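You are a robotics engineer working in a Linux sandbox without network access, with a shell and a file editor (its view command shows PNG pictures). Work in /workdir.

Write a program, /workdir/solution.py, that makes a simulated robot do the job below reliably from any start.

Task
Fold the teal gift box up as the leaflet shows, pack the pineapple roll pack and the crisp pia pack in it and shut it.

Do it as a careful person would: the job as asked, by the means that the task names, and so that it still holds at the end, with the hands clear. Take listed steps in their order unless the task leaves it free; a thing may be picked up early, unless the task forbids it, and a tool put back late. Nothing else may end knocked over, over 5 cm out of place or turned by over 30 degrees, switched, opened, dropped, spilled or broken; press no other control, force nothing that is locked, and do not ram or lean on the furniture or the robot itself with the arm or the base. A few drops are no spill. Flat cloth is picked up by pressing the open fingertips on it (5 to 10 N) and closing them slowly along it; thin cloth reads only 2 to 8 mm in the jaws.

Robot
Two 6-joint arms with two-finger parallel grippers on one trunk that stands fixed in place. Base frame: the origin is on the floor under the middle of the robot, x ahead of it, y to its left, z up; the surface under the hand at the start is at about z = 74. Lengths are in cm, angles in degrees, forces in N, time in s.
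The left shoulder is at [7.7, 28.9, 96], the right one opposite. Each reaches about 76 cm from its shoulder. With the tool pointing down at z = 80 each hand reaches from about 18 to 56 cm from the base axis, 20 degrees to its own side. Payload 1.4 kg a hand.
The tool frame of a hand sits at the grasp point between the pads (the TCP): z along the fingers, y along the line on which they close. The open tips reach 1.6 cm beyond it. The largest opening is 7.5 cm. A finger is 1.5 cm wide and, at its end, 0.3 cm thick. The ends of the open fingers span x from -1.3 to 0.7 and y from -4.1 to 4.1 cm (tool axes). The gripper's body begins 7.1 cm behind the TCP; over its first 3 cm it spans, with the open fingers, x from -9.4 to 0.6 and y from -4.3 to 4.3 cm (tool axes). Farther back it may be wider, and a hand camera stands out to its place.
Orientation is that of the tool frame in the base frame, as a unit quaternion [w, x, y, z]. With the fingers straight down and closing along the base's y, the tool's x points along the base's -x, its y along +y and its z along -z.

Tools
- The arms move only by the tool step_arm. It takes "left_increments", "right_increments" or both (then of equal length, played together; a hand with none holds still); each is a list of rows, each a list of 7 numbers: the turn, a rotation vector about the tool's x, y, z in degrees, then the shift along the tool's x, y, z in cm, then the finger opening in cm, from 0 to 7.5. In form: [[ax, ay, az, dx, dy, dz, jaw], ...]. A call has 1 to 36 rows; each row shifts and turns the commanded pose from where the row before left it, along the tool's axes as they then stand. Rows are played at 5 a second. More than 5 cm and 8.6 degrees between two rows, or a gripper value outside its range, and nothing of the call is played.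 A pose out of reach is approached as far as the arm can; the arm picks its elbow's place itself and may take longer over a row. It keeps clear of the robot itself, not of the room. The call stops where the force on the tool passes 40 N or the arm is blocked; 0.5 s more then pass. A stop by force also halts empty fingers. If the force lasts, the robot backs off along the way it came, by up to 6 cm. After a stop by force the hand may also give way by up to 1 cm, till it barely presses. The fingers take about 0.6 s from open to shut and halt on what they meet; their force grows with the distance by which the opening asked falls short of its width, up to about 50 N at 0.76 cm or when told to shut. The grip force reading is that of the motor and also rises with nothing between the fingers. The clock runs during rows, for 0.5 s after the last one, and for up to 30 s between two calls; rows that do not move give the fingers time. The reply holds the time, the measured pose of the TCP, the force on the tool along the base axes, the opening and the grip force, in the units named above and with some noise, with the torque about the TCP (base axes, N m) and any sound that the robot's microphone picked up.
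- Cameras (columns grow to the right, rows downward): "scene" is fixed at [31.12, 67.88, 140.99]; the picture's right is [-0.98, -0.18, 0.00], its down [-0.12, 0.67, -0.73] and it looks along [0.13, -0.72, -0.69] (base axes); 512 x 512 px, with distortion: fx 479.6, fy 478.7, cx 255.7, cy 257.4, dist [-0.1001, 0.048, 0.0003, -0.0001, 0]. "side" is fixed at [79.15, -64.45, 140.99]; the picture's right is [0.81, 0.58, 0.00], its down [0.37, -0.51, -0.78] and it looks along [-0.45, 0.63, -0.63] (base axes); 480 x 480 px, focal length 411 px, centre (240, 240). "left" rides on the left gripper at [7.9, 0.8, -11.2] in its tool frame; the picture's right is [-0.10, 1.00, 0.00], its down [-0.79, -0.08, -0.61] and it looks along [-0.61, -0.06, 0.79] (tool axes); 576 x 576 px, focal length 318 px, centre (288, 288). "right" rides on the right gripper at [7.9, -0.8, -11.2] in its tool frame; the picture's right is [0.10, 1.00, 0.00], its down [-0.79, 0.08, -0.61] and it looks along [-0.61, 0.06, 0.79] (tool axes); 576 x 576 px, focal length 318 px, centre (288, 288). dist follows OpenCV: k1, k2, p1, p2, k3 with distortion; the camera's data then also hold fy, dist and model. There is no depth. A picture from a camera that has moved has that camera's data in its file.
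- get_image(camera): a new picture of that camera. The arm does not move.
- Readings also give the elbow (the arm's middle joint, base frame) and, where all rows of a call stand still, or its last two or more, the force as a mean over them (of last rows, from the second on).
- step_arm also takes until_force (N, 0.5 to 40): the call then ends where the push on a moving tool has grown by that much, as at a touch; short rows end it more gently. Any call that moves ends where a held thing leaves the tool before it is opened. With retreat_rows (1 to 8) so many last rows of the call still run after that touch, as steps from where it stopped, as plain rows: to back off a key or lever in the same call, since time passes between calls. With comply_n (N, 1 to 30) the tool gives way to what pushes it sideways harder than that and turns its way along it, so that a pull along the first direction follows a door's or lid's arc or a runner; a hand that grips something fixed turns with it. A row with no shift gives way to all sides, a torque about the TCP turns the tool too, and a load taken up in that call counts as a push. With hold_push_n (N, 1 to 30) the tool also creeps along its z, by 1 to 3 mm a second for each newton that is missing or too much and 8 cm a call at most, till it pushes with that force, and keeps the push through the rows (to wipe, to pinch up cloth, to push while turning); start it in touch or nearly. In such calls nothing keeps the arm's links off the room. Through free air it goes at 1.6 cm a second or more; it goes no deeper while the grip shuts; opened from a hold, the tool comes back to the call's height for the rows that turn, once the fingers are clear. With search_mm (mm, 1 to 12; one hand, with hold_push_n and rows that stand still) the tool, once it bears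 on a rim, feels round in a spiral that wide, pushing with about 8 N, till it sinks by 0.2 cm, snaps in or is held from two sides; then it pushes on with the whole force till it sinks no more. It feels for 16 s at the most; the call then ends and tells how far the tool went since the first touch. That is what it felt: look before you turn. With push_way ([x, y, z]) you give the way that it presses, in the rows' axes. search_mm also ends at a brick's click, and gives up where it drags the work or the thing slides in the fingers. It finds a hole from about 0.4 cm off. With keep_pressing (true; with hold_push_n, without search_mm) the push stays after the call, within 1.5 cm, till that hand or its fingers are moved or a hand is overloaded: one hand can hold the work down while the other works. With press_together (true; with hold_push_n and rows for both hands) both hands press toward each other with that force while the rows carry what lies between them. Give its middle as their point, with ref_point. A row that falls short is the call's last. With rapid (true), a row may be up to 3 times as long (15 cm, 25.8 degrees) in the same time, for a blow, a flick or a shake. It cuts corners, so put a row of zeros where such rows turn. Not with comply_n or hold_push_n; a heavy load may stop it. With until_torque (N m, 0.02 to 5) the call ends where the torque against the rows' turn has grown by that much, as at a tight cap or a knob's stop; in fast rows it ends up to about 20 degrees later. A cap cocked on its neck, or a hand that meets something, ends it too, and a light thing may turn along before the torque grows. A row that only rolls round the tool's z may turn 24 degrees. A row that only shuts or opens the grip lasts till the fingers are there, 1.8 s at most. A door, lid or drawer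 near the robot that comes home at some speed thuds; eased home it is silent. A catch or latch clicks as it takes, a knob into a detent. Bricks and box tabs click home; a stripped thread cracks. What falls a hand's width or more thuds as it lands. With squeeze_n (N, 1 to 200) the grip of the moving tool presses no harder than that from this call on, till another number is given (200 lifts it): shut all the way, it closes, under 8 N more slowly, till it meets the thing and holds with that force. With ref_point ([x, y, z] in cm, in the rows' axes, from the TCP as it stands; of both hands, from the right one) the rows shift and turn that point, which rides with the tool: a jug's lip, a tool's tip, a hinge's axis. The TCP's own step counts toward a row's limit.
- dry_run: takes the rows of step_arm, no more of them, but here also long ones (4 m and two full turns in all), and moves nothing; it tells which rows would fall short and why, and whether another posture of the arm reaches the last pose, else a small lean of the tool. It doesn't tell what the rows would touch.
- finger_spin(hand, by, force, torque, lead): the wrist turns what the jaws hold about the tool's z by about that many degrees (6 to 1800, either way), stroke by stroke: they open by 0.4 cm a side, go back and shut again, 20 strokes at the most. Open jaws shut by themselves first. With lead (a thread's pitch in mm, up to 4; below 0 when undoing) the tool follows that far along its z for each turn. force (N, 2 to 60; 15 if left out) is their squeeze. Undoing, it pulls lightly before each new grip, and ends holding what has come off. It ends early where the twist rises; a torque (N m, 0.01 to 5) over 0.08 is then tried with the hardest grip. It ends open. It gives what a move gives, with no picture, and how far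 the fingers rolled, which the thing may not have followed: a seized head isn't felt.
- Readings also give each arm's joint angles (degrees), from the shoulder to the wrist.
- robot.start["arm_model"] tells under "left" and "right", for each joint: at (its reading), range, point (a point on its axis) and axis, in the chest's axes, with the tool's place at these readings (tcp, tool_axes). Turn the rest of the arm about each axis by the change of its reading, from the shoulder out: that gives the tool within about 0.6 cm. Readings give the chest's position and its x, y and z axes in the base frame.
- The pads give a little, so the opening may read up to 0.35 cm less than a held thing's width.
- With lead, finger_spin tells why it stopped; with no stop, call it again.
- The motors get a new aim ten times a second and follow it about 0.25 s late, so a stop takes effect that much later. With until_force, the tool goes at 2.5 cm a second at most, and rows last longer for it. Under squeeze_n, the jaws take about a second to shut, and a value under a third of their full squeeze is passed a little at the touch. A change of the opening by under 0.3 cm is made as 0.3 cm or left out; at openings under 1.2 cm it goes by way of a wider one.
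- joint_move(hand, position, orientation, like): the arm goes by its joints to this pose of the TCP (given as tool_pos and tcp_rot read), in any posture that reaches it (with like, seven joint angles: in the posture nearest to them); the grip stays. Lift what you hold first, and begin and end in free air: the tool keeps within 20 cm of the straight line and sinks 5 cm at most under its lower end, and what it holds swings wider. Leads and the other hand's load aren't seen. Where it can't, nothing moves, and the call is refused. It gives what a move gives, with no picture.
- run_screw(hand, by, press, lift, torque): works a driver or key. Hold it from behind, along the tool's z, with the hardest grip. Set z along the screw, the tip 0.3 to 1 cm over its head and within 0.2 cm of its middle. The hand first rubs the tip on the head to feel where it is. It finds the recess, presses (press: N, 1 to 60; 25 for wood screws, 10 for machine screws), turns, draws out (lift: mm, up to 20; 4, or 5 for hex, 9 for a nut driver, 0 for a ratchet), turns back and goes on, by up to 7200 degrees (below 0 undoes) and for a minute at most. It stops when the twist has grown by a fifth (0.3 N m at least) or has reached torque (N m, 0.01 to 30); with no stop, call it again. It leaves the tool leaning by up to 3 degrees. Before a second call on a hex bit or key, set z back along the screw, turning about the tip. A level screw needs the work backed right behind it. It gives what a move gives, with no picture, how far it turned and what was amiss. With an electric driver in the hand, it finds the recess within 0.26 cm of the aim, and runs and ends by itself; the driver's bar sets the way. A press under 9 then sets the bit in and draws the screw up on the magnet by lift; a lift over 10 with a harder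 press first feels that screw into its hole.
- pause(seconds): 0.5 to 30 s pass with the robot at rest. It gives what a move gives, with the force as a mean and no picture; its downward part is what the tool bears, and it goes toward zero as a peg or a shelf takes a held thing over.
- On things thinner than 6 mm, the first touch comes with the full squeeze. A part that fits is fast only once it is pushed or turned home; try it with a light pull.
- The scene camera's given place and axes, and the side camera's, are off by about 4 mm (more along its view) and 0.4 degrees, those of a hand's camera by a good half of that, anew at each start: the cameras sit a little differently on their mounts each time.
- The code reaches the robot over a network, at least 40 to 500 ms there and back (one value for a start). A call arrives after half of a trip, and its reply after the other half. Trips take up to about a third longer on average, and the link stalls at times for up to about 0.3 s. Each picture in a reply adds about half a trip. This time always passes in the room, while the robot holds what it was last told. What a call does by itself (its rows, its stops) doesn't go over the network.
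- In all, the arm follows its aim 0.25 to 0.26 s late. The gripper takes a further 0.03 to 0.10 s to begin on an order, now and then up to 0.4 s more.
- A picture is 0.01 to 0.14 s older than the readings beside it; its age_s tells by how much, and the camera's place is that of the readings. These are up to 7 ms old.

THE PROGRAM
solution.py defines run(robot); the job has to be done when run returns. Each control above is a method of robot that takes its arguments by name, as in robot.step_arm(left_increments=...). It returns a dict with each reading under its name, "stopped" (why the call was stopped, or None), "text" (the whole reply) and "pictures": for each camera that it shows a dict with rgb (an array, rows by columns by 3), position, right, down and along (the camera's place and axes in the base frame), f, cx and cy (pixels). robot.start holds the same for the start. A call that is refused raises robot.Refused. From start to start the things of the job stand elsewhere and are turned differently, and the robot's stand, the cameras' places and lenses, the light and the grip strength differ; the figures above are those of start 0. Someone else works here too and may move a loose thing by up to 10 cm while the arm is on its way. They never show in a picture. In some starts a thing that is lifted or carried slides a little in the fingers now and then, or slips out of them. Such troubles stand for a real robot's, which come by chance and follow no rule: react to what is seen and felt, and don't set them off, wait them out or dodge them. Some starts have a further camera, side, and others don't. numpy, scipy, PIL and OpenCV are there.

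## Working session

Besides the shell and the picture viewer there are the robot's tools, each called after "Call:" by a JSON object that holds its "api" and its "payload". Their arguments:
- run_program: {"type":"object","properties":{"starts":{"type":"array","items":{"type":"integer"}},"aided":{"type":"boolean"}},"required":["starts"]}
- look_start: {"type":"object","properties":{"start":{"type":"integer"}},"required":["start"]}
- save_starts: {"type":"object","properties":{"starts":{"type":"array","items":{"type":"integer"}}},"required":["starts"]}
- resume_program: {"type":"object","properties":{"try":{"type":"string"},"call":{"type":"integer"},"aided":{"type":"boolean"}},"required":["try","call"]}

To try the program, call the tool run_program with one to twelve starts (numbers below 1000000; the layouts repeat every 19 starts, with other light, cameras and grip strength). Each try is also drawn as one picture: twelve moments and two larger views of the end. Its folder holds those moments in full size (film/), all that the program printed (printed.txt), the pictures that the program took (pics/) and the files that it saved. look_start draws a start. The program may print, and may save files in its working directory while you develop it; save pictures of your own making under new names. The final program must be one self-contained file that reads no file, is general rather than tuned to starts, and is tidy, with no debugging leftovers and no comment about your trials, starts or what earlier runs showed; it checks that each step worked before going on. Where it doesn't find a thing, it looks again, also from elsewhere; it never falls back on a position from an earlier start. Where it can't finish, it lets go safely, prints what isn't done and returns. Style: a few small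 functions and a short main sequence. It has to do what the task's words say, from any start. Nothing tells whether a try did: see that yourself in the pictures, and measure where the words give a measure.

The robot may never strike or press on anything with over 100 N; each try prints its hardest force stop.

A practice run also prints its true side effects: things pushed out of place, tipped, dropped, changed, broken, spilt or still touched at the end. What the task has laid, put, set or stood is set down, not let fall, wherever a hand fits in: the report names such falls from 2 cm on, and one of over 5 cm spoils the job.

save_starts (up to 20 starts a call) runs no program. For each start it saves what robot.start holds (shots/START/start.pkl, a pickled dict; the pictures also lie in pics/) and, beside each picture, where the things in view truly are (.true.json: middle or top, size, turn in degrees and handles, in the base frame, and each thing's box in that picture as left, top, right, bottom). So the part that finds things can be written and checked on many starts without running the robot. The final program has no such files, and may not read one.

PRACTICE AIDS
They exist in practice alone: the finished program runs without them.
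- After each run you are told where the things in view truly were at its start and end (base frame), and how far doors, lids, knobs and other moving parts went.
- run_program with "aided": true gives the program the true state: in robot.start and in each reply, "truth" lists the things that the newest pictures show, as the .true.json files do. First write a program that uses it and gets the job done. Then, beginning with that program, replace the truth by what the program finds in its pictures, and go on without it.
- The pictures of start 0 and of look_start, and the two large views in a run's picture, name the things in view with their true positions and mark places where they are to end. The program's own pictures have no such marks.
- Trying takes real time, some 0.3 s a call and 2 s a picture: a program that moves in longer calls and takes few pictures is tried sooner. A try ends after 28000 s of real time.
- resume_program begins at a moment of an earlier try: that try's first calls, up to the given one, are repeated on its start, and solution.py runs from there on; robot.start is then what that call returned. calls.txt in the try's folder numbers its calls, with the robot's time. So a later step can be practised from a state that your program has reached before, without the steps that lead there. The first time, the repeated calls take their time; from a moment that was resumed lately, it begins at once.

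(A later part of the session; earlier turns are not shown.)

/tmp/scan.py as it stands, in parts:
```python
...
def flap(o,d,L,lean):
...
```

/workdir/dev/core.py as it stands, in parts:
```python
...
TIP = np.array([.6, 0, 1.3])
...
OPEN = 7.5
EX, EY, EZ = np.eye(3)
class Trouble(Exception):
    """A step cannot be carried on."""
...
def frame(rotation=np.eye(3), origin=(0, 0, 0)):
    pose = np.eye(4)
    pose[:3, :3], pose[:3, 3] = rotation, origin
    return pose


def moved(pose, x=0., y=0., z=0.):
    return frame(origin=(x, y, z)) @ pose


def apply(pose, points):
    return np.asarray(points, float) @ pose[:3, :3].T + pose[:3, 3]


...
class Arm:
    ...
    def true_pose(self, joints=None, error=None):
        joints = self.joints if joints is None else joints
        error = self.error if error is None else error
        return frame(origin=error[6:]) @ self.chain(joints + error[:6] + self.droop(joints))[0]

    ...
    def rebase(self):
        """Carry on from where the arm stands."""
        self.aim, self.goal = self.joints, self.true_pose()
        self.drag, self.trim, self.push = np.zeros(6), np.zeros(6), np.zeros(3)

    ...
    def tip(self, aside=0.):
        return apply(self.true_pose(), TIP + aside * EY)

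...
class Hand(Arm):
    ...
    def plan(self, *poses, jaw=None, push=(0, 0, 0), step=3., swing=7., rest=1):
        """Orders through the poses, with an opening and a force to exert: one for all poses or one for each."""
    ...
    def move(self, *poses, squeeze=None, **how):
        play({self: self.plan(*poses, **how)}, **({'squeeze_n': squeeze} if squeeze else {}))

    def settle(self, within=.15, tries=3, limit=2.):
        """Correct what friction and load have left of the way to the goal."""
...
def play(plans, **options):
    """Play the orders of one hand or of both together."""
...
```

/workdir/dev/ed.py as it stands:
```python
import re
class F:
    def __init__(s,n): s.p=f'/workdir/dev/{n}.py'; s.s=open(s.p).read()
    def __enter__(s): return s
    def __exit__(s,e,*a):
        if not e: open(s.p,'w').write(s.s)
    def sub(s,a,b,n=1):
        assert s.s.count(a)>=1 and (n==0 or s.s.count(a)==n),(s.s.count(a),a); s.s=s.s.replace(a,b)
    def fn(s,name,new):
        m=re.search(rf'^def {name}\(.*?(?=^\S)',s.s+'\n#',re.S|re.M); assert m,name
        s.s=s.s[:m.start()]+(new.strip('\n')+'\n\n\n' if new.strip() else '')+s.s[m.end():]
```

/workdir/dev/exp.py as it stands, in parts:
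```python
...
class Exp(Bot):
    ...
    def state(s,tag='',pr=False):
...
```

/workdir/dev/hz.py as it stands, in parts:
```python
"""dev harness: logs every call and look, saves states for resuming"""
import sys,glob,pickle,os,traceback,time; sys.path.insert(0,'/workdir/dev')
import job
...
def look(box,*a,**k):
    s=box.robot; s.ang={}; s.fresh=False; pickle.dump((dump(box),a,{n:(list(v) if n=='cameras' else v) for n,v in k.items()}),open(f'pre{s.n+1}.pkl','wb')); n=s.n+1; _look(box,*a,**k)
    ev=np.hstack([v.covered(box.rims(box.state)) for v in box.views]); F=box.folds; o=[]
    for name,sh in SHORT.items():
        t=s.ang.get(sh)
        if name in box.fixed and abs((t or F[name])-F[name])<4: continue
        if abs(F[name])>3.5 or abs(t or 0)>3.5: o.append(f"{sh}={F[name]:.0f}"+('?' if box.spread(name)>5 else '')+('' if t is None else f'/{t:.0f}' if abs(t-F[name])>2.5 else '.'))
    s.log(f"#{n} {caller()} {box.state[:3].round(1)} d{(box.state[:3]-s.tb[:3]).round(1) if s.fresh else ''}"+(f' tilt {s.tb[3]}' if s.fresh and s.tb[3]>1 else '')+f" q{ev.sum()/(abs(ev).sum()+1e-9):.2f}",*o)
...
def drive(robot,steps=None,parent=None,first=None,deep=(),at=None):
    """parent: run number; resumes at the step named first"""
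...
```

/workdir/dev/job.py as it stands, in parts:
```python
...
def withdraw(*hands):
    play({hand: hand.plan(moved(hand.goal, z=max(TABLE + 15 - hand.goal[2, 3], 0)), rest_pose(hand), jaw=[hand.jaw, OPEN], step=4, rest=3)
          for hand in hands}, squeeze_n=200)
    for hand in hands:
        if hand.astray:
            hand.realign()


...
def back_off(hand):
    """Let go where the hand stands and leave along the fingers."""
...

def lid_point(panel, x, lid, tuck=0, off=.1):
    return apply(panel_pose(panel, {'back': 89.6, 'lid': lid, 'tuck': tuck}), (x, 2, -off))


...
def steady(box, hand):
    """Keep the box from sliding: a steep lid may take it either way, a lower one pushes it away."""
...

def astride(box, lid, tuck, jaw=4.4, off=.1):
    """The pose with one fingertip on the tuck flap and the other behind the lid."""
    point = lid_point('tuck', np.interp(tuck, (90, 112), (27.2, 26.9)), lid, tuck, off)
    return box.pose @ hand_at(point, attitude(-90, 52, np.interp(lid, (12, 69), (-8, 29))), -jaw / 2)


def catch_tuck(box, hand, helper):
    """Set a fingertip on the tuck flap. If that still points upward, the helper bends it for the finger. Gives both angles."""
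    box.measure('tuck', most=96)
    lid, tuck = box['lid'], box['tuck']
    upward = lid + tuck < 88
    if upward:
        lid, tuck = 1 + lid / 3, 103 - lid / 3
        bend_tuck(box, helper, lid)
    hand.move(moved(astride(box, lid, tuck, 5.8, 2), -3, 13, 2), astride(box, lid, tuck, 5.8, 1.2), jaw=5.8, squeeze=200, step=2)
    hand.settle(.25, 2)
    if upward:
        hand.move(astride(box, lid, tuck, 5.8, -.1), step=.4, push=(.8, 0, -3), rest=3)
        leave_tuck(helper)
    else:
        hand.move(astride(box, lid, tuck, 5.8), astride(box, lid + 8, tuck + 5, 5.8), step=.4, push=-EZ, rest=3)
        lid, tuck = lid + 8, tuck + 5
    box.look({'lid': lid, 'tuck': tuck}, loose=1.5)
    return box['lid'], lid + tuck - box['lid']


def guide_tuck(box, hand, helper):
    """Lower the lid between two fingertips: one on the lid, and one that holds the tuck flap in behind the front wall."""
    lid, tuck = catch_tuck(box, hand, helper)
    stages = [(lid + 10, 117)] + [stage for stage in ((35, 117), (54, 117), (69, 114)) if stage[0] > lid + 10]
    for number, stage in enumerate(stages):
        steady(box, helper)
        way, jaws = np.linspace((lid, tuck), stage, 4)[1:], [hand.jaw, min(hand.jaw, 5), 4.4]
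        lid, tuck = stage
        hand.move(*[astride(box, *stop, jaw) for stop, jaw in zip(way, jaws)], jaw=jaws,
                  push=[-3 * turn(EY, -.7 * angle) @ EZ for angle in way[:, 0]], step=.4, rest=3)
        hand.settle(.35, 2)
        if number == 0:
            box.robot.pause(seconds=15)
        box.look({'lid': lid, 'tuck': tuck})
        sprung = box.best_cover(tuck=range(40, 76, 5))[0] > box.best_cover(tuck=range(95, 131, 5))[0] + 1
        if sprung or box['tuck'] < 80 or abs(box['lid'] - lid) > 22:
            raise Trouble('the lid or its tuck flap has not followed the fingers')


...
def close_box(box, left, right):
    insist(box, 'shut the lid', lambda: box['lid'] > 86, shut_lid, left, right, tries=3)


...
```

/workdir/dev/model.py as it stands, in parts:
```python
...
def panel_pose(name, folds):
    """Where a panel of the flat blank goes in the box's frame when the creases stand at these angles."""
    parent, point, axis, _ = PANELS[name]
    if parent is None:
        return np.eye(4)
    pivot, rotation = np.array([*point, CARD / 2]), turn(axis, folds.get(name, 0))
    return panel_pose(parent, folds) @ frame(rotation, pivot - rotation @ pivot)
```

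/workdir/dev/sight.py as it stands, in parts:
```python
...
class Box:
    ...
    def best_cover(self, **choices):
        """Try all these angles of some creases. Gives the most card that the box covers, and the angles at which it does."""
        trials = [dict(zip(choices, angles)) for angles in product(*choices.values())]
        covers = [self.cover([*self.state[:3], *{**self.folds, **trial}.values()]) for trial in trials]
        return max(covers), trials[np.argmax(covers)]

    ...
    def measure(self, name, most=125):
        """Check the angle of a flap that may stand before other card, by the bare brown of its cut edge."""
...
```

```bash
cd /workdir && cp dev/job_155.py dev/job.py && cat > /tmp/e.py <<'EOF'
import sys; sys.path.insert(0,'/workdir/dev')
from ed import *
with F('job') as f:
    f.sub('''        hand.move(astride(box, lid, tuck, 5.8, -.1), step=.4, push=(.8, 0, -3), rest=3)
        helper.move(moved(helper.goal, z=.5), jaw=1.6, rest=3)
        helper.move(helper.goal @ frame(origin=-5 * EZ), step=.7)
        withdraw(helper)
''','''        hand.move(astride(box, lid, tuck, 5.8, -.1), step=.4, push=(.8, 0, -3), rest=3)
        hand_over(hand, helper)
''')
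    f.sub('''def catch_tuck(''','''def hand_over(hand, helper):
    """The helper opens, the fingertip lets the flap rise off its lower finger, and it draws out."""
    helper.move(moved(helper.goal, z=.8), jaw=2.2, rest=2)
    hand.move(moved(hand.goal, z=.6), step=.4, push=(.8, 0, -2), rest=3)
    helper.move(helper.goal @ frame(origin=-5 * EZ), step=.7)
    withdraw(helper)


def catch_tuck(''')
EOF
dev/py /tmp/e.py
cat > dev/probe.py <<'EOF'
import hz, job
from job import *
def old(l,h):
    h.move(moved(h.goal, z=.5), jaw=1.6, rest=3)
    h.move(h.goal @ frame(origin=-5 * EZ), step=.7)
    withdraw(h)
V={'old':old,'new':job.hand_over}
def catches(cases):
    def close_box(box,L,R):
        base=L.error.copy(),R.error.copy()
        for v,dl,dr,*more in cases:
            job.hand_over=V[v]
            for H,b,d in (L,base[0],dl),(R,base[1],dr):
                H.error=b-d*np.eye(9)[8]; H.goal=H.true_pose(H.aim)
            box.look(); box.look(box.best_cover(lid=range(0, 97, 6), tuck=range(0, 109, 12))[1]); was=box.state[:3].copy(); box.measure('tuck',most=96); f=box['lid'],box['tuck']
            got=job.catch_tuck(box,L,R)
            print(v,'left',dl,'right',dr,'from',np.round(f),'moved',(box.state[:3]-was).round(1),'lid/tuck',round(box['lid']),round(box['tuck']),'tip',apply(np.linalg.inv(box.pose),L.tip()).round(1))
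            if more:
                steady(box,R); L.move(*[astride(box,*s) for s in np.linspace(got,(more[0],117),5)[1:]],jaw=4.4,push=-3*EZ,step=.4); L.settle(.35,2)
                back_off(L); back_off(R); box.look({'lid':17,'tuck':65})
            else: L.move(moved(L.goal,z=4),moved(L.goal,y=10,z=5),jaw=OPEN,step=1); withdraw(L)
    return [close_box]
EOF
cat > solution.py <<'EOF'
import sys; sys.path.insert(0,'/workdir/dev')
import hz, probe
def run(robot): hz.drive(robot,probe.catches([('new',-.4,.4,36),('new',0,0),('new',-.4,.4),('new',.4,-.4),('new',-.4,-.4)]), parent='156', first='close_box')
EOF
grep -n "tuck\|wing" dev/model.py | head -20
```

```text
18:        'tuck': ('lid', (23.4, 0), -EY, mirrored([(23.4, 6.7), (26.8, 6.7), (27.9, 6.4), (28.55, 5.6), (28.8, 4.7)]))}
23:                ('wing', 'lid', [(12, 7.2), (12.6, 8.8), (13.5, 10), (15, 11.3), (16.8, 12.35), (20.6, 12.35), (22.7, 7.2)]),
```

Call:
{"api": "resume_program", "payload": {"try": "155_start146", "call": 662, "aided": true}}

```text
start 146: the program ran to its end; ended at 1070 s after 126 calls; force stops 0; side effects: none; picture: runs/162_start146/film.png
truly, at the start (base frame, cm): teal gift box middle [39.0, 6.1, 74.1], turned -84.0 degrees; pineapple roll pack middle [51.3, 38.8, 74.9], turned 54.0 degrees; teal gift box inside top [39.4, 6.1, 74.3], turned -84.0 degrees; crisp pia pack middle [45.7, -29.1, 74.9], turned -45.0 degrees; teal gift box right front ear middle [31.3, -5.4, 74.1], turned to -0.0 degrees (shut 90.0, open 0.0); teal gift box right wall top middle [40.5, -8.6, 74.1], turned to 0.0 degrees (shut 90.0, open 0.0); teal gift box right inner wall middle [40.9, -11.9, 74.1], turned to 0.0 degrees (shut 90.0, open 0.0); teal gift box right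 outer wall middle [40.2, -5.2, 74.1], turned to -0.0 degrees (shut 90.0, open 0.0); teal gift box left front ear middle [29.1, 15.8, 74.1], turned to -0.0 degrees (shut 90.0, open 0.0); teal gift box left outer wall middle [37.8, 17.4, 74.1], turned to -0.0 degrees (shut 90.0, open 0.0); teal gift box front wall middle [30.1, 5.2, 74.1], turned to 0.0 degrees (shut 90.0, open 0.0); teal gift box left wall top middle [37.5, 20.8, 74.1], turned to 0.0 degrees (shut 90.0, open 0.0); teal gift box left inner wall middle [37.1, 24.1, 74.1], turned to 0.0 degrees (shut 90.0, open 0.0); teal gift box right back ear middle [48.9, -3.6, 74.1], turned to 0.0 degrees (shut 90.0, open 0.0); teal gift box left back ear middle [46.7, 17.6, 74.1], turned to 0.0 degrees (shut 90.0, open 0.0); teal gift box back wall middle [47.9, 7.0, 74.1], turned to -0.0 degrees (shut 90.0, open 0.0)
truly, at the end (base frame, cm): teal gift box middle [44.0, -1.7, 74.1], turned -94.0 degrees; pineapple roll pack middle [44.4, -1.5, 75.2], turned -4.0 degrees; teal gift box inside top [44.4, -1.7, 74.3], turned -94.0 degrees; crisp pia pack middle [44.4, -2.0, 77.0], turned -4.0 degrees; teal gift box right lid wing middle [45.5, -8.8, 85.2], turned to 93.9 degrees (shut 90.0, open 0.0); teal gift box right wall top middle [43.5, -9.7, 80.3], turned to 85.2 degrees (shut 90.0, open 0.0); teal gift box tuck flap middle [43.9, -1.7, 91.3], turned to 73.0 degrees (shut 90.0, open 0.0); teal gift box left lid wing middle [46.5, 5.3, 85.2], turned to 92.3 degrees (shut 90.0, open 0.0); teal gift box right front ear middle [40.2, -9.5, 77.1], turned to 89.5 degrees (shut 90.0, open 0.0); teal gift box left wall top middle [44.5, 6.3, 80.3], turned to 82.5 degrees (shut 90.0, open 0.0); teal gift box right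 outer wall middle [43.5, -10.0, 77.2], turned to 89.6 degrees (shut 90.0, open 0.0); teal gift box right inner wall middle [43.5, -9.3, 77.3], turned to 94.1 degrees (shut 90.0, open 0.0); teal gift box left outer wall middle [44.5, 6.7, 77.2], turned to 89.6 degrees (shut 90.0, open 0.0); teal gift box left inner wall middle [44.5, 5.9, 77.3], turned to 96.7 degrees (shut 90.0, open 0.0); teal gift box lid middle [48.2, -2.0, 85.8], turned to 15.3 degrees (shut 90.0, open 0.0); teal gift box front wall middle [38.1, -1.3, 77.2], turned to 89.6 degrees (shut 90.0, open 0.0)
truly, parts that move: teal gift box right front ear turns from 90 (shut) to 0 (open) degrees: -0 at the start, -0 to 89.5 on the way, 89.5 at the end; teal gift box right wall top turns from 90 (shut) to 0 (open) degrees: 0 at the start, 0 to 85.2 on the way, 85.2 at the end; teal gift box right inner wall turns from 90 (shut) to 0 (open) degrees: 0 at the start, 0 to 94.1 on the way, 94.1 at the end; teal gift box right outer wall turns from 90 (shut) to 0 (open) degrees: -0 at the start, -0 to 89.6 on the way, 89.6 at the end; teal gift box left front ear turns from 90 (shut) to 0 (open) degrees: -0 at the start, -0 to -0 on the way, -0 at the end; teal gift box left outer wall turns from 90 (shut) to 0 (open) degrees: -0 at the start, -0 to 89.6 on the way, 89.6 at the end; teal gift box front wall turns from 90 (shut) to 0 (open) degrees: 0 at the start, 0 to 89.6 on the way, 89.6 at the end; teal gift box left wall top turns from 90 (shut) to 0 (open) degrees: 0 at the start, 0 to 82.5 on the way, 82.5 at the end
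new left -0.4 right 0.4 from [-1.  4.] moved [ 2.1 -2.4 -7.3] lid/tuck 6 94 tip [ 2.9  5.  17.2]
new left 0 right 0 from [18. 73.] moved [-0.  -0.  -0.2] lid/tuck 23 91 tip [-0.1  2.1 15.4]
new left -0.4 right 0.4 from [18. 73.] moved [-0.  -0.  -0.1] lid/tuck 24 95 tip [-0.1  2.  15.4]
new left 0.4 right -0.4 from [18. 73.] moved [-0.  -0.1 -0.2] lid/tuck 22 87 tip [ 0.   2.  15.5]
new left -0.4 right -0.4 from [18. 73.] moved [-0. -0.  0.] lid/tuck 23 95 tip [-0.2  1.9 15.4]
```

```bash
cd /workdir && ls -t dev | head -60 | tr '\n' ' '; echo; ls dev/*.md dev/notes* 2>/dev/null; grep -l "def bend_tuck" dev/*.py; cat dev/hz.py; cat dev/gt.py
```

```text
__pycache__ probe.py job.py job_155.py hz.py r1.py r2.py rr.py cs.py merged_155.py merged_154.py job_151.py core.py sight.py pf.py pg.py fk.py job_148.py gt.py strip.py job_143.py merged_143.py merged_142.py job_135.py build.py sight_134.py job_134.py job_126.py merged_126.py job_123.py job_120.py latch.py earway.py pics.py lc kload.py merged_108.py harness job_105.py see.py replay.py kj.py ld sh.py ed.py kin.py stub.py ll lg job_088.py geo.py core_087.py k6.py k5.py k3.py k4.py ovl.py k2.py k1.py steps_085.py 
dev/job.py
dev/job_105.py
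dev/job_120.py
dev/job_123.py
dev/job_126.py
dev/job_134.py
dev/job_135.py
dev/job_143.py
dev/job_148.py
dev/job_151.py
dev/job_155.py
dev/merged_108.py
dev/merged_126.py
dev/merged_142.py
dev/merged_143.py
dev/merged_154.py
dev/merged_155.py
dev/steps.py
dev/steps_085.py
"""dev harness: logs every call and look, saves states for resuming"""
import sys,glob,pickle,os,traceback,time; sys.path.insert(0,'/workdir/dev')
import job
from job import *
np.set_printoptions(precision=2,suppress=True,linewidth=220)
SHORT={'front':'F','back':'B','left front ear':'LFe','right front ear':'RFe','left back ear':'LBe','right back ear':'RBe','left outer':'LO','left top':'LT','left inner':'LI','right outer':'RO','right top':'RT','right inner':'RI','lid':'lid','left wing':'LW','right wing':'RW','tuck':'tk'}
def short(n):
    n=n[14:].replace('wall top','top').replace(' wall','').replace('lid wing','wing').replace(' flap',''); return SHORT.get(n)
def caller():
    S=[f for f in traceback.extract_stack() if f.filename.endswith(('job.py','solution.py')) and f.name not in('run','insist','<lambda>','<dictcomp>','<genexpr>')]
    return '>'.join(f.name for f in S[-2:])+(f':{S[-1].lineno}' if S else '')
class Spy:
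    def __init__(s,robot): s._r=robot; s.start=robot.start; s.Refused=robot.Refused; s.n=0; s.box=None; s.ang={}; s.shown={}; s.tb=None; s.packs={}; s.out=open('log.txt','a'); s.clock=0; s.take(robot.start)
    def take(s,r):
        for t in r.get('truth') or []:
            n=t['name']
            if n=='teal gift box': s.tb=np.array([*t['centre'][:2],(t['yaw']+270)%360-180,t['tilt']]); s.fresh=True
            elif 'pack' in n: s.packs[n[:5]]=np.array([*t['centre'],t['yaw'],t['tilt']])
            elif short(n): s.ang[short(n)]=t['now']
    def log(s,*a): print(*a,file=s.out,flush=True)
    def __getattr__(s,n):
        f=getattr(s._r,n)
        def g(**k):
            s.n+=1
            try: r=f(**k)
            except s.Refused as e: s.log(f'! #{s.n} REFUSED {caller()} {str(e)[:300]}'); s.n-=1; raise
            s.take(r); s.clock=r.get('clock',s.clock)
            if n=='step_arm':
                o=[]
                for side,H in s.box.hands.items():
                    H.read(r)
                    if side+'_increments' in k: pickle.dump((s.n,side,caller(),H.aim,H.joints,H.drag,H.trim,H.push,np.array(k[side+'_increments'])),open('kin.pkl','ab'))
                    if side+'_increments' in k: o.append(f"{side[0].upper()} at {apply(np.linalg.inv(s.box.pose),H.tip()).round(1)} err {(H.tip()-apply(H.goal,TIP)).round(1)} w {H.width:.2f}/{r[side+'_gripper_force']:.1f} F {np.round(r[side+'_contact_force'])} gap {gap(H.sent,H.reading)[0]:.1f}")
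                s.log(f'  {s.n} {s.clock} {caller()}',*o,*[l for l in r['text'].split('\n') if l.startswith('heard')])
                if r['stopped'] or 'short' in r['text']: s.log(f'! #{s.n} {caller()}',r['stopped'],[l[:300] for l in r['text'].split('\n') if 'short' in l])
                if DEEP and any(d in caller() for d in DEEP): s.peek()
            return r
        return g
    def peek(s):
        s.ang={}; [s.get_image(camera=c) for c in s.box.cameras]; s.log('      true',s.tb,' '.join(f'{k}={s.ang[k]:.0f}' for k in SHORT.values() if k in s.ang and abs(s.ang[k]-s.shown.get(k,0))>1)); s.shown.update({k:v for k,v in s.ang.items() if abs(v-s.shown.get(k,0))>1})
DEEP=()
def dump(box):
    keep=box.robot,box.views; box.views=[]
    for o in (box,*box.hands.values()): o.robot=None
    b=pickle.dumps(box); box.views=keep[1]
    for o in (box,*box.hands.values()): o.robot=keep[0]
    return b
_look=Box.look
def look(box,*a,**k):
    s=box.robot; s.ang={}; s.fresh=False; pickle.dump((dump(box),a,{n:(list(v) if n=='cameras' else v) for n,v in k.items()}),open(f'pre{s.n+1}.pkl','wb')); n=s.n+1; _look(box,*a,**k)
    ev=np.hstack([v.covered(box.rims(box.state)) for v in box.views]); F=box.folds; o=[]
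    for name,sh in SHORT.items():
        t=s.ang.get(sh)
        if name in box.fixed and abs((t or F[name])-F[name])<4: continue
        if abs(F[name])>3.5 or abs(t or 0)>3.5: o.append(f"{sh}={F[name]:.0f}"+('?' if box.spread(name)>5 else '')+('' if t is None else f'/{t:.0f}' if abs(t-F[name])>2.5 else '.'))
    s.log(f"#{n} {caller()} {box.state[:3].round(1)} d{(box.state[:3]-s.tb[:3]).round(1) if s.fresh else ''}"+(f' tilt {s.tb[3]}' if s.fresh and s.tb[3]>1 else '')+f" q{ev.sum()/(abs(ev).sum()+1e-9):.2f}",*o)
Box.look=look
def wrap(name):
    f=getattr(job,name)
    def g(views,colour,*a,**k):
        p=f(views,colour,*a,**k); s=SPY[0]
        s.log(f'#{s.n} {caller()} {name} {colour}',None if p is None else np.r_[p[:3,3],np.degrees(np.arctan2(p[1,0],p[0,0]))].round(1),'true',s.packs.get('pinea' if colour=='yellow' else 'crisp')); return p
    setattr(job,name,g)
wrap('find_pack'); wrap('fit_pack'); SPY=[None]
def drive(robot,steps=None,parent=None,first=None,deep=(),at=None):
    """parent: run number; resumes at the step named first"""
    global DEEP; DEEP=deep
    s=SPY[0]=Spy(robot); steps=steps or [f for f,_ in job.STEPS]; start=os.getcwd().split('_')[-1]
    if parent:
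        d=f'/workdir/runs/{parent}_{start}/'
        s.n,b=(at-1,pickle.load(open(d+f'pre{at}.pkl','rb'))[0]) if at else pickle.load(open(d+f'at_{first}.pkl','rb')); box=pickle.loads(b)
        for o in (box,*box.hands.values()): o.robot=s
        L,R=box.hands.values(); L.other,R.other=R,L
        for H in L,R: H.__dict__.setdefault('levelled',0.); H.clicks=0; H.astray=False
        box.__dict__.setdefault('fixed',set()); box.__dict__.setdefault('filled',False)
        names=[f.__name__ for f in steps]; steps=steps[names.index(first) if first in names else 0:]
    else: L=Hand(s,'left'); box=Box(s,[L,L.other])
    s.box=box
    for f in steps:
        pickle.dump((s.n,dump(box)),open(f'at_{f.__name__}.pkl','wb')); s.log(f'== {f.__name__} after call {s.n} t={s.clock}')
        try: f(box,*box.hands.values())
        except Trouble as e: print('STOP in',f.__name__,str(e)[:200]); s.log('== STOP',e); return
    pickle.dump((s.n,dump(box)),open('at_end.pkl','wb')); s.log(f'== end after call {s.n} t={s.clock}')
"""per stage of guide_tuck: first-move error, then what the look gave"""
import re,sys,glob
for run in sys.argv[1:]:
  for f in sorted(glob.glob(f'/workdir/runs/{run}_start*/log.txt')):
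    L=open(f).read().split('== close_box')
    if len(L)<2: continue
    out=[];e=None;last=None
    for l in L[1].split('\n'):
        if 'guide_tuck:' in l and ' L at ' in l:
            v=re.search(r'err \[(.*?)\]',l)[1].split()
            if e is None: e=v
        m=re.match(r'#\d+ \S*?(\w+):\d+ \[(.*?)\]',l)
        if m:
            x,y,yaw=map(float,m[2].split()); g=lambda k:(lambda q:(q[2] or q[1]) if q else '0')(re.search(k+r'=(-?\d+)\??(?:/(-?\d+))?',l))
            if m[1]=='guide_tuck': out.append(f"[e{e[0]},{e[2]} dx{x-last[0]:+.1f} dy{y-last[1]:+.1f} r{yaw-last[2]:+.0f} {g('lid')}/{g('tk')}]")
            elif m[1] in('back_up','hold_front','catch_tuck'): out.append(f"{m[1][0]}{x-last[0]:+.1f}({g('lid')}/{g('tk')})")
            elif m[1]=='close_box': out.append('RETRY')
            e=None; last=x,y,yaw; end=f"end {x},{y},{yaw} {g('lid')}/{g('tk')} W{g('LW')},{g('RW')}"
    print(f.split('/')[3],*out,end, 'STOP' if '== STOP' in L[1] else '')
```

```bash
cd /workdir && sed -n 1,45p runs/162_start146/log.txt | cut -c1-260
```

```text
== close_box after call 606 t=0
#607  [42.1  0.5  1.7] d[ 0.3 -0.3 -0.3] q0.82 RT=81/85 RI=98/94 LW=96/92 RW=92.
#611  [42.1  0.5  1.7] d[ 0.3 -0.3 -0.3] q0.82 RT=81/85 RI=98/94 LW=96/92 RW=93. tk=4/1
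  615 925.8 bend_tuck>hold_tuck:565 R at [  5.8 -10.8  20.6] err [-0.4 -0.   0.2] w 3.43/0.0 F [-5. -0. -0.] gap 0.8
  616 926.8 bend_tuck>hold_tuck:566 R at [  6.2 -10.9  20.6] err [ 0.1 -0.1  0.1] w 3.43/0.0 F [-5.  1.  0.] gap 0.9
  617 928.9 bend_tuck>hold_tuck:567 R at [ 5.9 -4.7 20.4] err [-0.3  0.1 -0.1] w 3.43/0.1 F [ 4. -1. -0.] gap 0.9
  618 931.1 hold_tuck>clamp:67 R at [ 5.9 -4.6 20.5] err [-0.2  0.2 -0. ] w 0.20/58.7 F [ 5. -1.  0.] gap 0.8
  619 932.7 bend_tuck>hold_tuck:570 R at [ 6.  -4.7 20.4] err [-0.2  0.1 -0. ] w 0.20/58.8 F [ 2. -0.  3.] gap 2.2
#620 bend_tuck>hold_tuck:571 [42.2  0.5  1.2] d[ 0.3 -0.4  0.2] q0.85 RT=81/85 RI=98/94 LW=96/92 RW=93. tk=4.
  624 938.6 catch_tuck>bend_tuck:605 R at [ 2.6 -4.5 16.7] err [-0.5  0.3 -0.2] w 0.21/58.4 F [-3.  1.  3.] gap 1.5
  625 939.6 catch_tuck>bend_tuck:606 R at [ 2.8 -4.5 16.6] err [-0.4  0.3 -0.3] w 0.21/59.4 F [-2.  0.  3.] gap 1.8
  627 948.7 catch_tuck:678 L at [ 5.1  1.9 17.9] err [ 0.2 -0.1  0.2] w 5.79/0.1 F [-5.  2. -2.] gap 0.5
  628 949.7 catch_tuck:679 L at [ 5.1  1.9 17.8] err [ 0.2 -0.1  0.1] w 5.79/0.0 F [-5.  2. -2.] gap 0.6
  629 950.7 catch_tuck:679 L at [ 5.   2.  17.7] err [ 0.1  0.  -0. ] w 5.79/0.1 F [ 3. -1. -0.] gap 0.9
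  630 952.7 catch_tuck:681 L at [ 5.2  2.  17.2] err [-0.   0.   0.7] w 5.80/0.9 F [-1.  0.  7.] gap 3.3
  631 953.9 catch_tuck>hand_over:664 R at [ 3.2 -5.  16.7] err [ 0.  -0.2 -1. ] w 2.24/0.7 F [ 2. -0. -6.] gap 1.7
  632 955.4 catch_tuck>hand_over:665 L at [ 5.3  1.9 17.2] err [ 0.1 -0.1  0.1] w 5.79/0.4 F [-0. -0.  1.] gap 1.0
  633 957.9 catch_tuck>hand_over:666 R at [ 2.  -9.8 17.5] err [-0.1 -0.1  0. ] w 2.22/0.0 F [ 1.  1. -3.] gap 0.7
  634 963.3 hand_over>withdraw:59 R at [ -8.9 -25.4  23.2] err [-0.1 -0.   0.2] w 7.50/0.0 F [-2.  2. -2.] gap 0.5
#635 catch_tuck:686 [44.2 -1.9 -5.7] d[ 0.3 -0.4 -0.7] q0.82 RT=81/85 RI=98/94 lid=6. LW=96/92 RW=93. tk=94.
  639 967.1 steady>hold_front:626 R at [-7.4 -6.7  8. ] err [-0.3  0.1  0.2] w 3.60/0.0 F [-1. -1.  2.] gap 1.0
  640 968.0 steady>hold_front:627 R at [-6.9 -6.8  8. ] err [ 0.2 -0.1  0.2] w 3.60/0.0 F [-3. -0.  2.] gap 1.0
  641 970.3 steady>hold_front:628 R at [-5.4 -1.9  4.9] err [0.1 0.1 0.4] w 3.60/0.1 F [-2. -2.  2.] gap 0.7
  642 971.3 steady>hold_front:629 R at [-5.3 -2.   4.8] err [0.2 0.  0.3] w 3.60/0.1 F [-3.  0.  3.] gap 0.6
  643 972.9 steady>hold_front:630 R at [-5.4 -2.   4.7] err [0.1 0.  0.2] w 1.70/0.1 F [-2. -1.  2.] gap 0.6
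#644 steady>hold_front:631 [44.4 -1.8 -5.6] d[ 0.2 -0.3 -0.6] q0.91 RT=81/85 RI=98/94 lid=6. LW=95/92 RW=93. tk=94.
  648 980.8  L at [-0.4  2.3 12.6] err [ 0.1  0.3 -0.3] w 4.42/1.8 F [3. 1. 4.] gap 1.4
  649 981.6  L at [-0.4  2.3 12.5] err [ 0.1  0.3 -0.3] w 4.42/1.6 F [4. 1. 4.] gap 1.4
  650 982.5  L at [-0.5  2.2 12.4] err [-0.   0.2 -0.4] w 4.42/1.6 F [3. 0. 2.] gap 1.7
  651 983.5  L at [-0.5  2.2 12.4] err [-0.   0.2 -0.4] w 4.42/1.7 F [ 4. -1.  2.] gap 1.2
  652 984.9 back_off:78 L at [-0.2  2.2 12.5] err [ 0.2 -0.   0.1] w 5.94/1.5 F [-2.  2. -0.] gap 0.2
  653 986.5 back_off:78 L at [-0.2  5.4 17.1] err [0.6 0.  0.2] w 7.44/0.2 F [-0. -0. -3.] gap 1.2
  654 989.2 back_off>withdraw:59 L at [-13.1  25.5  23.1] err [-0.2 -0.2  0.1] w 7.44/0.0 F [-0. -1. -3.] gap 1.1
  655 990.6 back_off:78 R at [-5.7 -1.9  4.8] err [-0.1  0.1  0. ] w 3.20/0.2 F [ 2. -0. -3.] gap 0.3
  656 992.2 back_off:78 R at [-6.8 -5.2  9.3] err [-0.   0.   0.5] w 4.71/0.0 F [ 2.  2. -2.] gap 0.6
  657 995.2 back_off>withdraw:59 R at [ -8.3 -24.2  23.1] err [-0.3 -0.1  0.1] w 7.50/0.1 F [-2.  1. -2.] gap 0.6
#658  [44.3 -2.1 -4. ] d[ 0.3 -0.4  0. ] q0.77 RT=81/85 RI=98/94 lid=18/16 LW=95/92 RW=93. tk=72.
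#662  [44.3 -2.  -3.9] d[ 0.3 -0.3  0.1] q0.76 RT=81/85 RI=98/94 lid=18/16 LW=95/92 RW=93. tk=72.
#666  [44.3 -2.  -3.9] d[ 0.3 -0.3  0.1] q0.77 RT=81/85 RI=98/94 lid=18/16 LW=95/92 RW=93. tk=73.
  670 1001.6 catch_tuck:678 L at [ 1.7  1.9 18.5] err [ 0.3 -0.2  0.2] w 5.84/0.1 F [-4.  2.  0.] gap 0.5
  671 1002.6 catch_tuck:679 L at [ 1.4  2.  17.9] err [-0.   0.  -0.3] w 5.84/0.1 F [ 6. -1.  0.] gap 0.8
  672 1003.6 catch_tuck:679 L at [ 1.6  2.1 18.2] err [ 0.1  0.1 -0.1] w 5.84/0.0 F [-2.  0. -2.] gap 1.4
  673 1007.4 catch_tuck:684 L at [-0.1  2.  15.4] err [-0.1  0.1 -0.6] w 5.85/0.2 F [ 4. -0.  1.] gap 0.6
#674 catch_tuck:686 [44.3 -2.1 -4. ] d[ 0.3 -0.4 -0. ] q0.82 RT=81/85 RI=98/94 lid=23/20 LW=95/92 RW=94. tk=91.
  678 1012.2  L at [-0.4 12.2 20.5] err [ 0.2  0.2 -0.5] w 7.50/0.0 F [ 1. -1. -2.] gap 1.8
```

```bash
cd /workdir && cat > /tmp/e.py <<'EOF'
import sys; sys.path.insert(0,'/workdir/dev')
from ed import *
with F('job') as f:
    f.fn('hand_over','''def hand_over(hand, helper):
    """Both hands touch the flap. From there the fingertip lets it rise clear of the helper's lower finger, and the helper draws out."""
    hand.rebase()
    helper.rebase()
    play({hand: hand.plan(moved(hand.goal, z=.7), push=(.8, 0, -2), rest=4), helper: helper.plan(moved(helper.goal, z=.7), jaw=1.9, rest=4)})
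    helper.move(helper.goal @ frame(origin=-5 * EZ), step=.7)
    withdraw(helper)
''')
EOF
dev/py /tmp/e.py
cat > solution.py <<'EOF'
import sys; sys.path.insert(0,'/workdir/dev')
import hz, probe
def run(robot): hz.drive(robot,probe.catches([('new',-.4,.4),('new',0,0),('new',-.4,.4),('new',.4,-.4),('new',-.4,-.4),('new',.4,.4)]), parent='156', first='close_box')
EOF
```

```text
(no output)
```

Call:
{"api": "resume_program", "payload": {"try": "155_start146", "call": 662, "aided": true}}

```text
start 146: the program ran to its end; ended at 1206 s after 196 calls; force stops 0; side effects: none; picture: runs/163_start146/film.png
truly, at the start (base frame, cm): teal gift box middle [39.0, 6.1, 74.1], turned -84.0 degrees; pineapple roll pack middle [51.3, 38.8, 74.9], turned 54.0 degrees; teal gift box inside top [39.4, 6.1, 74.3], turned -84.0 degrees; crisp pia pack middle [45.7, -29.1, 74.9], turned -45.0 degrees; teal gift box right front ear middle [31.3, -5.4, 74.1], turned to -0.0 degrees (shut 90.0, open 0.0); teal gift box right wall top middle [40.5, -8.6, 74.1], turned to 0.0 degrees (shut 90.0, open 0.0); teal gift box right inner wall middle [40.9, -11.9, 74.1], turned to 0.0 degrees (shut 90.0, open 0.0); teal gift box right outer wall middle [40.2, -5.2, 74.1], turned to -0.0 degrees (shut 90.0, open 0.0); teal gift box left front ear middle [29.1, 15.8, 74.1], turned to -0.0 degrees (shut 90.0, open 0.0); teal gift box left outer wall middle [37.8, 17.4, 74.1], turned to -0.0 degrees (shut 90.0, open 0.0); teal gift box front wall middle [30.1, 5.2, 74.1], turned to 0.0 degrees (shut 90.0, open 0.0); teal gift box left wall top middle [37.5, 20.8, 74.1], turned to 0.0 degrees (shut 90.0, open 0.0); teal gift box left inner wall middle [37.1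, 24.1, 74.1], turned to 0.0 degrees (shut 90.0, open 0.0); teal gift box right back ear middle [48.9, -3.6, 74.1], turned to 0.0 degrees (shut 90.0, open 0.0); teal gift box left back ear middle [46.7, 17.6, 74.1], turned to 0.0 degrees (shut 90.0, open 0.0); teal gift box back wall middle [47.9, 7.0, 74.1], turned to -0.0 degrees (shut 90.0, open 0.0)
truly, at the end (base frame, cm): teal gift box middle [49.1, -1.5, 74.1], turned -82.0 degrees; pineapple roll pack middle [48.9, -1.6, 75.2], turned 7.0 degrees; teal gift box inside top [49.5, -1.5, 74.3], turned -82.0 degrees; crisp pia pack middle [48.9, -2.0, 77.0], turned 7.0 degrees; teal gift box right lid wing middle [53.5, -8.1, 86.0], turned to 92.8 degrees (shut 90.0, open 0.0); teal gift box left lid wing middle [51.6, 6.0, 86.0], turned to 92.2 degrees (shut 90.0, open 0.0); teal gift box right wall top middle [50.2, -9.5, 80.3], turned to 85.2 degrees (shut 90.0, open 0.0); teal gift box left wall top middle [48.0, 6.4, 80.3], turned to 82.5 degrees (shut 90.0, open 0.0); teal gift box tuck flap middle [52.2, -1.1, 93.0], turned to 59.9 degrees (shut 90.0, open 0.0); teal gift box left front ear middle [44.8, 6.0, 77.1], turned to 89.5 degrees (shut 90.0, open 0.0); teal gift box right outer wall middle [50.2, -9.8, 77.2], turned to 89.6 degrees (shut 90.0, open 0.0); teal gift box right inner wall middle [50.2, -9.1, 77.3], turned to 94.1 degrees (shut 90.0, open 0.0); teal gift box left outer wall middle [48.0, 6.7, 77.2], turned to 89.6 degrees (shut 90.0, open 0.0); teal gift box left inner wall middle [48.1, 6.0, 77.3], turned to 96.7 degrees (shut 90.0, open 0.0); teal gift box front wall middle [43.3, -2.3, 77.2], turned to 89.6 degrees (shut 90.0, open 0.0); teal gift box lid middle [54.8, -0.8,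 86.0], turned to 1.6 degrees (shut 90.0, open 0.0)
truly, parts that move: teal gift box right front ear turns from 90 (shut) to 0 (open) degrees: -0 at the start, -0 to -0 on the way, -0 at the end; teal gift box right wall top turns from 90 (shut) to 0 (open) degrees: 0 at the start, 0 to 85.2 on the way, 85.2 at the end; teal gift box right inner wall turns from 90 (shut) to 0 (open) degrees: 0 at the start, 0 to 94.1 on the way, 94.1 at the end; teal gift box right outer wall turns from 90 (shut) to 0 (open) degrees: -0 at the start, -0 to 89.6 on the way, 89.6 at the end; teal gift box left front ear turns from 90 (shut) to 0 (open) degrees: -0 at the start, -0 to 89.5 on the way, 89.5 at the end; teal gift box left outer wall turns from 90 (shut) to 0 (open) degrees: -0 at the start, -0 to 89.6 on the way, 89.6 at the end; teal gift box front wall turns from 90 (shut) to 0 (open) degrees: 0 at the start, 0 to 89.6 on the way, 89.6 at the end; teal gift box left wall top turns from 90 (shut) to 0 (open) degrees: 0 at the start, 0 to 82.5 on the way, 82.5 at the end
new left -0.4 right 0.4 from [-1.  4.] moved [ 1.7 -0.8  0.1] lid/tuck 8 88 tip [ 3.7  2.8 17.7]
new left 0 right 0 from [ 4. 56.] moved [ 1.5 -1.3  1. ] lid/tuck 6 92 tip [ 4.   3.4 17.2]
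new left -0.4 right 0.4 from [ 3. 56.] moved [ 1.6 -0.4  1.8] lid/tuck 5 99 tip [ 4.1  2.6 17.3]
new left 0.4 right -0.4 from [ 3. 59.] moved [0.3 0.  1.4] lid/tuck 4 93 tip [ 4.8  2.2 16.9]
new left -0.4 right -0.4 from [ 3. 62.] moved [ 0.4 -0.1  2. ] lid/tuck 6 82 tip [ 5.6  2.1 18.2]
new left 0.4 right 0.4 from [ 4. 60.] moved [ 1.7 -0.   1.4] lid/tuck 5 88 tip [ 4.4  2.4 17.1]
```

```bash
cd /workdir && grep -E "hand_over:|catch_tuck:68[0-9]|bend_tuck:606" runs/163_start146/log.txt | cut -c1-250
```

```text
  624 938.6 catch_tuck>bend_tuck:606 R at [ 2.8 -4.6 16.6] err [-0.3  0.2 -0.3] w 0.21/59.0 F [-3.  0.  4.] gap 1.8
  627 948.8 catch_tuck:680 L at [ 5.3  2.  18. ] err [ 0.4 -0.   0.2] w 5.79/0.1 F [-2.  1. -0.] gap 0.8
  628 949.8 catch_tuck:680 L at [ 4.7  2.  17.7] err [-0.2  0.  -0. ] w 5.79/0.1 F [-4.  1. -2.] gap 0.7
  629 951.7 catch_tuck:682 L at [ 5.   2.1 17. ] err [-0.2  0.1  0.6] w 5.80/0.8 F [-3.  1.  7.] gap 3.2
  630 953.3 catch_tuck>hand_over:666 L at [ 5.2  2.  17.5] err [ 0.2 -0.1 -0.2] w 5.79/0.0 F [-0.  0.  0.] gap 0.8 R at [ 2.9 -4.8 17.1] err [-0.2 -0.1 -0.2] w 1.92/0.0 F [ 1.  1. -2.] gap 0.4
  631 955.7 catch_tuck>hand_over:667 R at [ 1.9 -9.8 17.3] err [-0.1 -0.1 -0.1] w 1.92/0.1 F [ 2.  2. -2.] gap 0.7
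#633 catch_tuck:687 [43.8 -0.3  1.8] d[ 0.3 -0.4 -0.2] q0.84 RT=81/85 RI=98/94 lid=8. LW=96/92 RW=93. tk=88.
  657 985.4 catch_tuck>bend_tuck:606 R at [ 2.6 -4.8 16.9] err [-0.2  0.  -0. ] w 0.22/57.7 F [-3.  0.  4.] gap 2.0
  660 996.7 catch_tuck:682 L at [ 4.9  2.3 16.7] err [0.  0.3 0.2] w 5.80/0.8 F [-2.  1.  6.] gap 2.8
  661 998.2 catch_tuck>hand_over:666 L at [ 4.9  2.2 17. ] err [ 0.  -0.1 -0.3] w 5.80/0.2 F [-3. -1.  1.] gap 0.9 R at [ 2.6 -5.  17.4] err [-0.2 -0.1 -0.1] w 1.92/0.0 F [ 2.  1. -3.] gap 0.3
  662 1000.8 catch_tuck>hand_over:667 R at [ 1.6 -9.8 17.9] err [-0.2 -0.   0.4] w 1.92/0.0 F [ 2.  1. -1.] gap 0.5
#664 catch_tuck:687 [45.3 -1.5  2.5] d[ 0.3 -0.4  0.5] q0.86 RT=81/85 RI=98/94 lid=6. LW=96/92 RW=94. tk=92.
  688 1030.8 catch_tuck>bend_tuck:606 R at [ 2.5 -4.6 16.4] err [-0.4  0.2 -0.5] w 0.21/55.3 F [-2.  0.  2.] gap 1.4
  691 1041.3 catch_tuck:680 L at [ 4.8  1.9 17.9] err [ 0.2 -0.   0.1] w 5.79/0.0 F [ 0. -0.  1.] gap 1.9
  692 1042.6 catch_tuck:680 L at [ 4.2  2.3 17.3] err [-0.4  0.3 -0.5] w 5.79/0.0 F [1. 1. 1.] gap 1.3
  693 1044.6 catch_tuck:682 L at [ 4.8  2.2 17. ] err [-0.1  0.2  0.5] w 5.81/0.7 F [-1. -0.  7.] gap 3.4
  694 1046.2 catch_tuck>hand_over:666 L at [ 4.8  2.2 17.2] err [ 0.  -0.  -0.5] w 5.80/0.7 F [-2. -0. -1.] gap 1.0 R at [ 2.6 -4.8 16.8] err [-0.1 -0.1 -0.2] w 1.92/0.4 F [ 2.  0. -3.] gap 0.4
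  695 1048.6 catch_tuck>hand_over:667 R at [ 1.5 -9.7 17. ] err [-0.2 -0.   0.1] w 1.92/0.2 F [ 3.  0. -3.] gap 0.8
#697 catch_tuck:687 [46.9 -1.9  4.1] d[ 0.3 -0.4  0.1] q0.86 RT=81/85 RI=98/94 lid=5. LW=97/92 RW=95. tk=99.
  722 1079.3 catch_tuck>bend_tuck:606 R at [ 2.8 -4.7 17. ] err [-0.   0.1  0.2] w 0.22/58.6 F [-2.  0.  4.] gap 2.0
  725 1090.0 catch_tuck:680 L at [ 4.8  2.1 17.6] err [ 0.2  0.1 -0.1] w 5.80/0.2 F [ 4. -1.  1.] gap 0.9
  726 1091.0 catch_tuck:680 L at [ 4.5  2.1 17.4] err [-0.1  0.1 -0.3] w 5.80/0.1 F [ 5. -2.  0.] gap 1.4
  727 1093.0 catch_tuck:682 L at [ 4.7  2.2 16.2] err [-0.2  0.2 -0.3] w 5.81/0.1 F [-5.  1.  3.] gap 2.4
  728 1094.5 catch_tuck>hand_over:666 L at [ 5.1  2.3 16.9] err [0.3 0.1 0. ] w 5.80/0.3 F [-2. -0. -0.] gap 0.5 R at [ 2.6 -4.8 17.7] err [-0.2 -0.  -0.1] w 1.92/0.1 F [ 2. -0. -3.] gap 0.4
  729 1097.0 catch_tuck>hand_over:667 R at [ 1.7 -9.8 17.6] err [-0.1 -0.2 -0. ] w 1.92/0.0 F [ 3. -0. -4.] gap 0.8
#731 catch_tuck:687 [47.3 -1.9  5.3] d[ 0.4 -0.4  0.3] q0.86 RT=81/85 RI=98/94 lid=4. LW=97/92 RW=95. tk=93.
  755 1127.2 catch_tuck>bend_tuck:606 R at [ 2.8 -4.8 17. ] err [-0.1  0.   0.1] w 0.21/59.0 F [-3.  0.  4.] gap 2.0
  758 1137.9 catch_tuck:680 L at [ 4.6  2.1 17.4] err [-0.   0.1 -0.4] w 5.80/0.1 F [-4.  1.  0.] gap 1.3
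  759 1138.9 catch_tuck:680 L at [ 4.4  2.2 17.3] err [-0.2  0.2 -0.5] w 5.80/0.3 F [ 5. -1.  0.] gap 1.0
  760 1140.9 catch_tuck:682 L at [ 5.1  2.2 17. ] err [0.2 0.2 0.5] w 5.81/1.0 F [0. 1. 7.] gap 3.3
  761 1142.5 catch_tuck>hand_over:666 L at [ 5.7  2.1 18.2] err [ 0.6 -0.   0.5] w 5.80/0.0 F [-1. -0.  1.] gap 0.6 R at [ 2.8 -4.9 17.7] err [-0.2  0.   0.1] w 1.92/0.5 F [ 2.  1. -2.] gap 0.2
  762 1144.9 catch_tuck>hand_over:667 R at [ 1.7 -9.9 17.5] err [-0.1 -0.1  0. ] w 1.92/0.1 F [ 1.  0. -2.] gap 0.8
#764 catch_tuck:687 [47.7 -1.9  6.9] d[ 0.3 -0.4  0.9] q0.83 RT=81/85 RI=98/94 lid=6. LW=97/92 RW=95. tk=82.
  788 1175.5 catch_tuck>bend_tuck:606 R at [ 2.6 -4.5 16.3] err [-0.2  0.2 -0.5] w 0.20/59.7 F [-4. -1.  3.] gap 0.7
  791 1186.2 catch_tuck:680 L at [ 4.9  2.  18. ] err [0.3 0.  0.2] w 5.80/0.0 F [-7.  3. -2.] gap 0.8
  792 1187.2 catch_tuck:680 L at [ 4.4  2.  17.5] err [-0.2  0.  -0.3] w 5.80/0.1 F [5. 0. 0.] gap 0.9
  793 1189.2 catch_tuck:682 L at [ 4.9  2.3 16.2] err [ 0.   0.3 -0.3] w 5.81/0.5 F [-2.  0.  4.] gap 2.7
  794 1190.8 catch_tuck>hand_over:666 L at [ 5.2  2.2 17.1] err [ 0.3 -0.1  0.2] w 5.80/0.1 F [-4.  2.  0.] gap 0.5 R at [ 2.6 -4.7 17. ] err [-0.1 -0.2  0.1] w 1.90/0.0 F [ 2.  0. -4.] gap 0.3
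  795 1193.2 catch_tuck>hand_over:667 R at [ 1.6 -9.6 16.9] err [-0.1 -0.2  0.1] w 1.90/0.0 F [ 3.  1. -2.] gap 0.8
#797 catch_tuck:687 [49.5 -1.9  7.5] d[ 0.4 -0.4 -0.5] q0.87 RT=81/85 RI=98/94 lid=5. LW=96/92 RW=96/93 tk=88.
```

```bash
cd /workdir && cat > /tmp/e.py <<'EOF'
import sys; sys.path.insert(0,'/workdir/dev')
from ed import *
with F('job') as f:
    f.sub('''def lid_point(panel, x, lid, tuck=0, off=.1):
    return apply(panel_pose(panel, {'back': 89.6, 'lid': lid, 'tuck': tuck}), (x, 2, -off))''','''def lid_point(panel, x, lid, tuck=0, off=.1, y=2.):
    return apply(panel_pose(panel, {'back': 89.6, 'lid': lid, 'tuck': tuck}), (x, y, -off))''')
    f.sub('''def astride(box, lid, tuck, jaw=4.4, off=.1):''','''def astride(box, lid, tuck, jaw=4.4, off=.1, y=2.):''')
    f.sub('''(27.2, 26.9)), lid, tuck, off)''','''(27.2, 26.9)), lid, tuck, off, y)''')
    f.sub('''        steady(box, helper)
        way, jaws''','''        steady(box, helper)
        y = apply(np.linalg.inv(box.pose) @ hand.goal, TIP)[1]
        if abs(y) > 6.5:
            raise Trouble('the fingertip has slid off the tuck flap')
        way, jaws''')
    f.sub('''astride(box, *stop, jaw) for stop''','''astride(box, *stop, jaw, y=np.clip(y, 1.5, 5)) for stop''')
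    f.sub('''shut_lid, left, right, tries=3)''','''shut_lid, left, right)''')
EOF
dev/py /tmp/e.py; diff dev/job_155.py dev/job.py
cat > solution.py <<'EOF'
import sys; sys.path.insert(0,'/workdir/dev')
import hz, job
def run(robot): hz.drive(robot,[job.close_box], parent='156', first='close_box')
EOF
```

```text
610,611c610,611
< def lid_point(panel, x, lid, tuck=0, off=.1):
<     return apply(panel_pose(panel, {'back': 89.6, 'lid': lid, 'tuck': tuck}), (x, 2, -off))
---
> def lid_point(panel, x, lid, tuck=0, off=.1, y=2.):
>     return apply(panel_pose(panel, {'back': 89.6, 'lid': lid, 'tuck': tuck}), (x, y, -off))
656c656
< def astride(box, lid, tuck, jaw=4.4, off=.1):
---
> def astride(box, lid, tuck, jaw=4.4, off=.1, y=2.):
658c658
<     point = lid_point('tuck', np.interp(tuck, (90, 112), (27.2, 26.9)), lid, tuck, off)
---
>     point = lid_point('tuck', np.interp(tuck, (90, 112), (27.2, 26.9)), lid, tuck, off, y)
661a662,670
> def hand_over(hand, helper):
>     """Both hands touch the flap. From there the fingertip lets it rise clear of the helper's lower finger, and the helper draws out."""
>     hand.rebase()
>     helper.rebase()
>     play({hand: hand.plan(moved(hand.goal, z=.7), push=(.8, 0, -2), rest=4), helper: helper.plan(moved(helper.goal, z=.7), jaw=1.9, rest=4)})
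>     helper.move(helper.goal @ frame(origin=-5 * EZ), step=.7)
>     withdraw(helper)
> 
> 
674,676c683
<         helper.move(moved(helper.goal, z=.5), jaw=1.6, rest=3)
<         helper.move(helper.goal @ frame(origin=-5 * EZ), step=.7)
<         withdraw(helper)
---
>         hand_over(hand, helper)
689a697,699
>         y = apply(np.linalg.inv(box.pose) @ hand.goal, TIP)[1]
>         if abs(y) > 6.5:
>             raise Trouble('the fingertip has slid off the tuck flap')
692c702
<         hand.move(*[astride(box, *stop, jaw) for stop, jaw in zip(way, jaws)], jaw=jaws,
---
>         hand.move(*[astride(box, *stop, jaw, y=np.clip(y, 1.5, 5)) for stop, jaw in zip(way, jaws)], jaw=jaws,
727c737
<     insist(box, 'shut the lid', lambda: box['lid'] > 86, shut_lid, left, right, tries=3)
---
>     insist(box, 'shut the lid', lambda: box['lid'] > 86, shut_lid, left, right)
```

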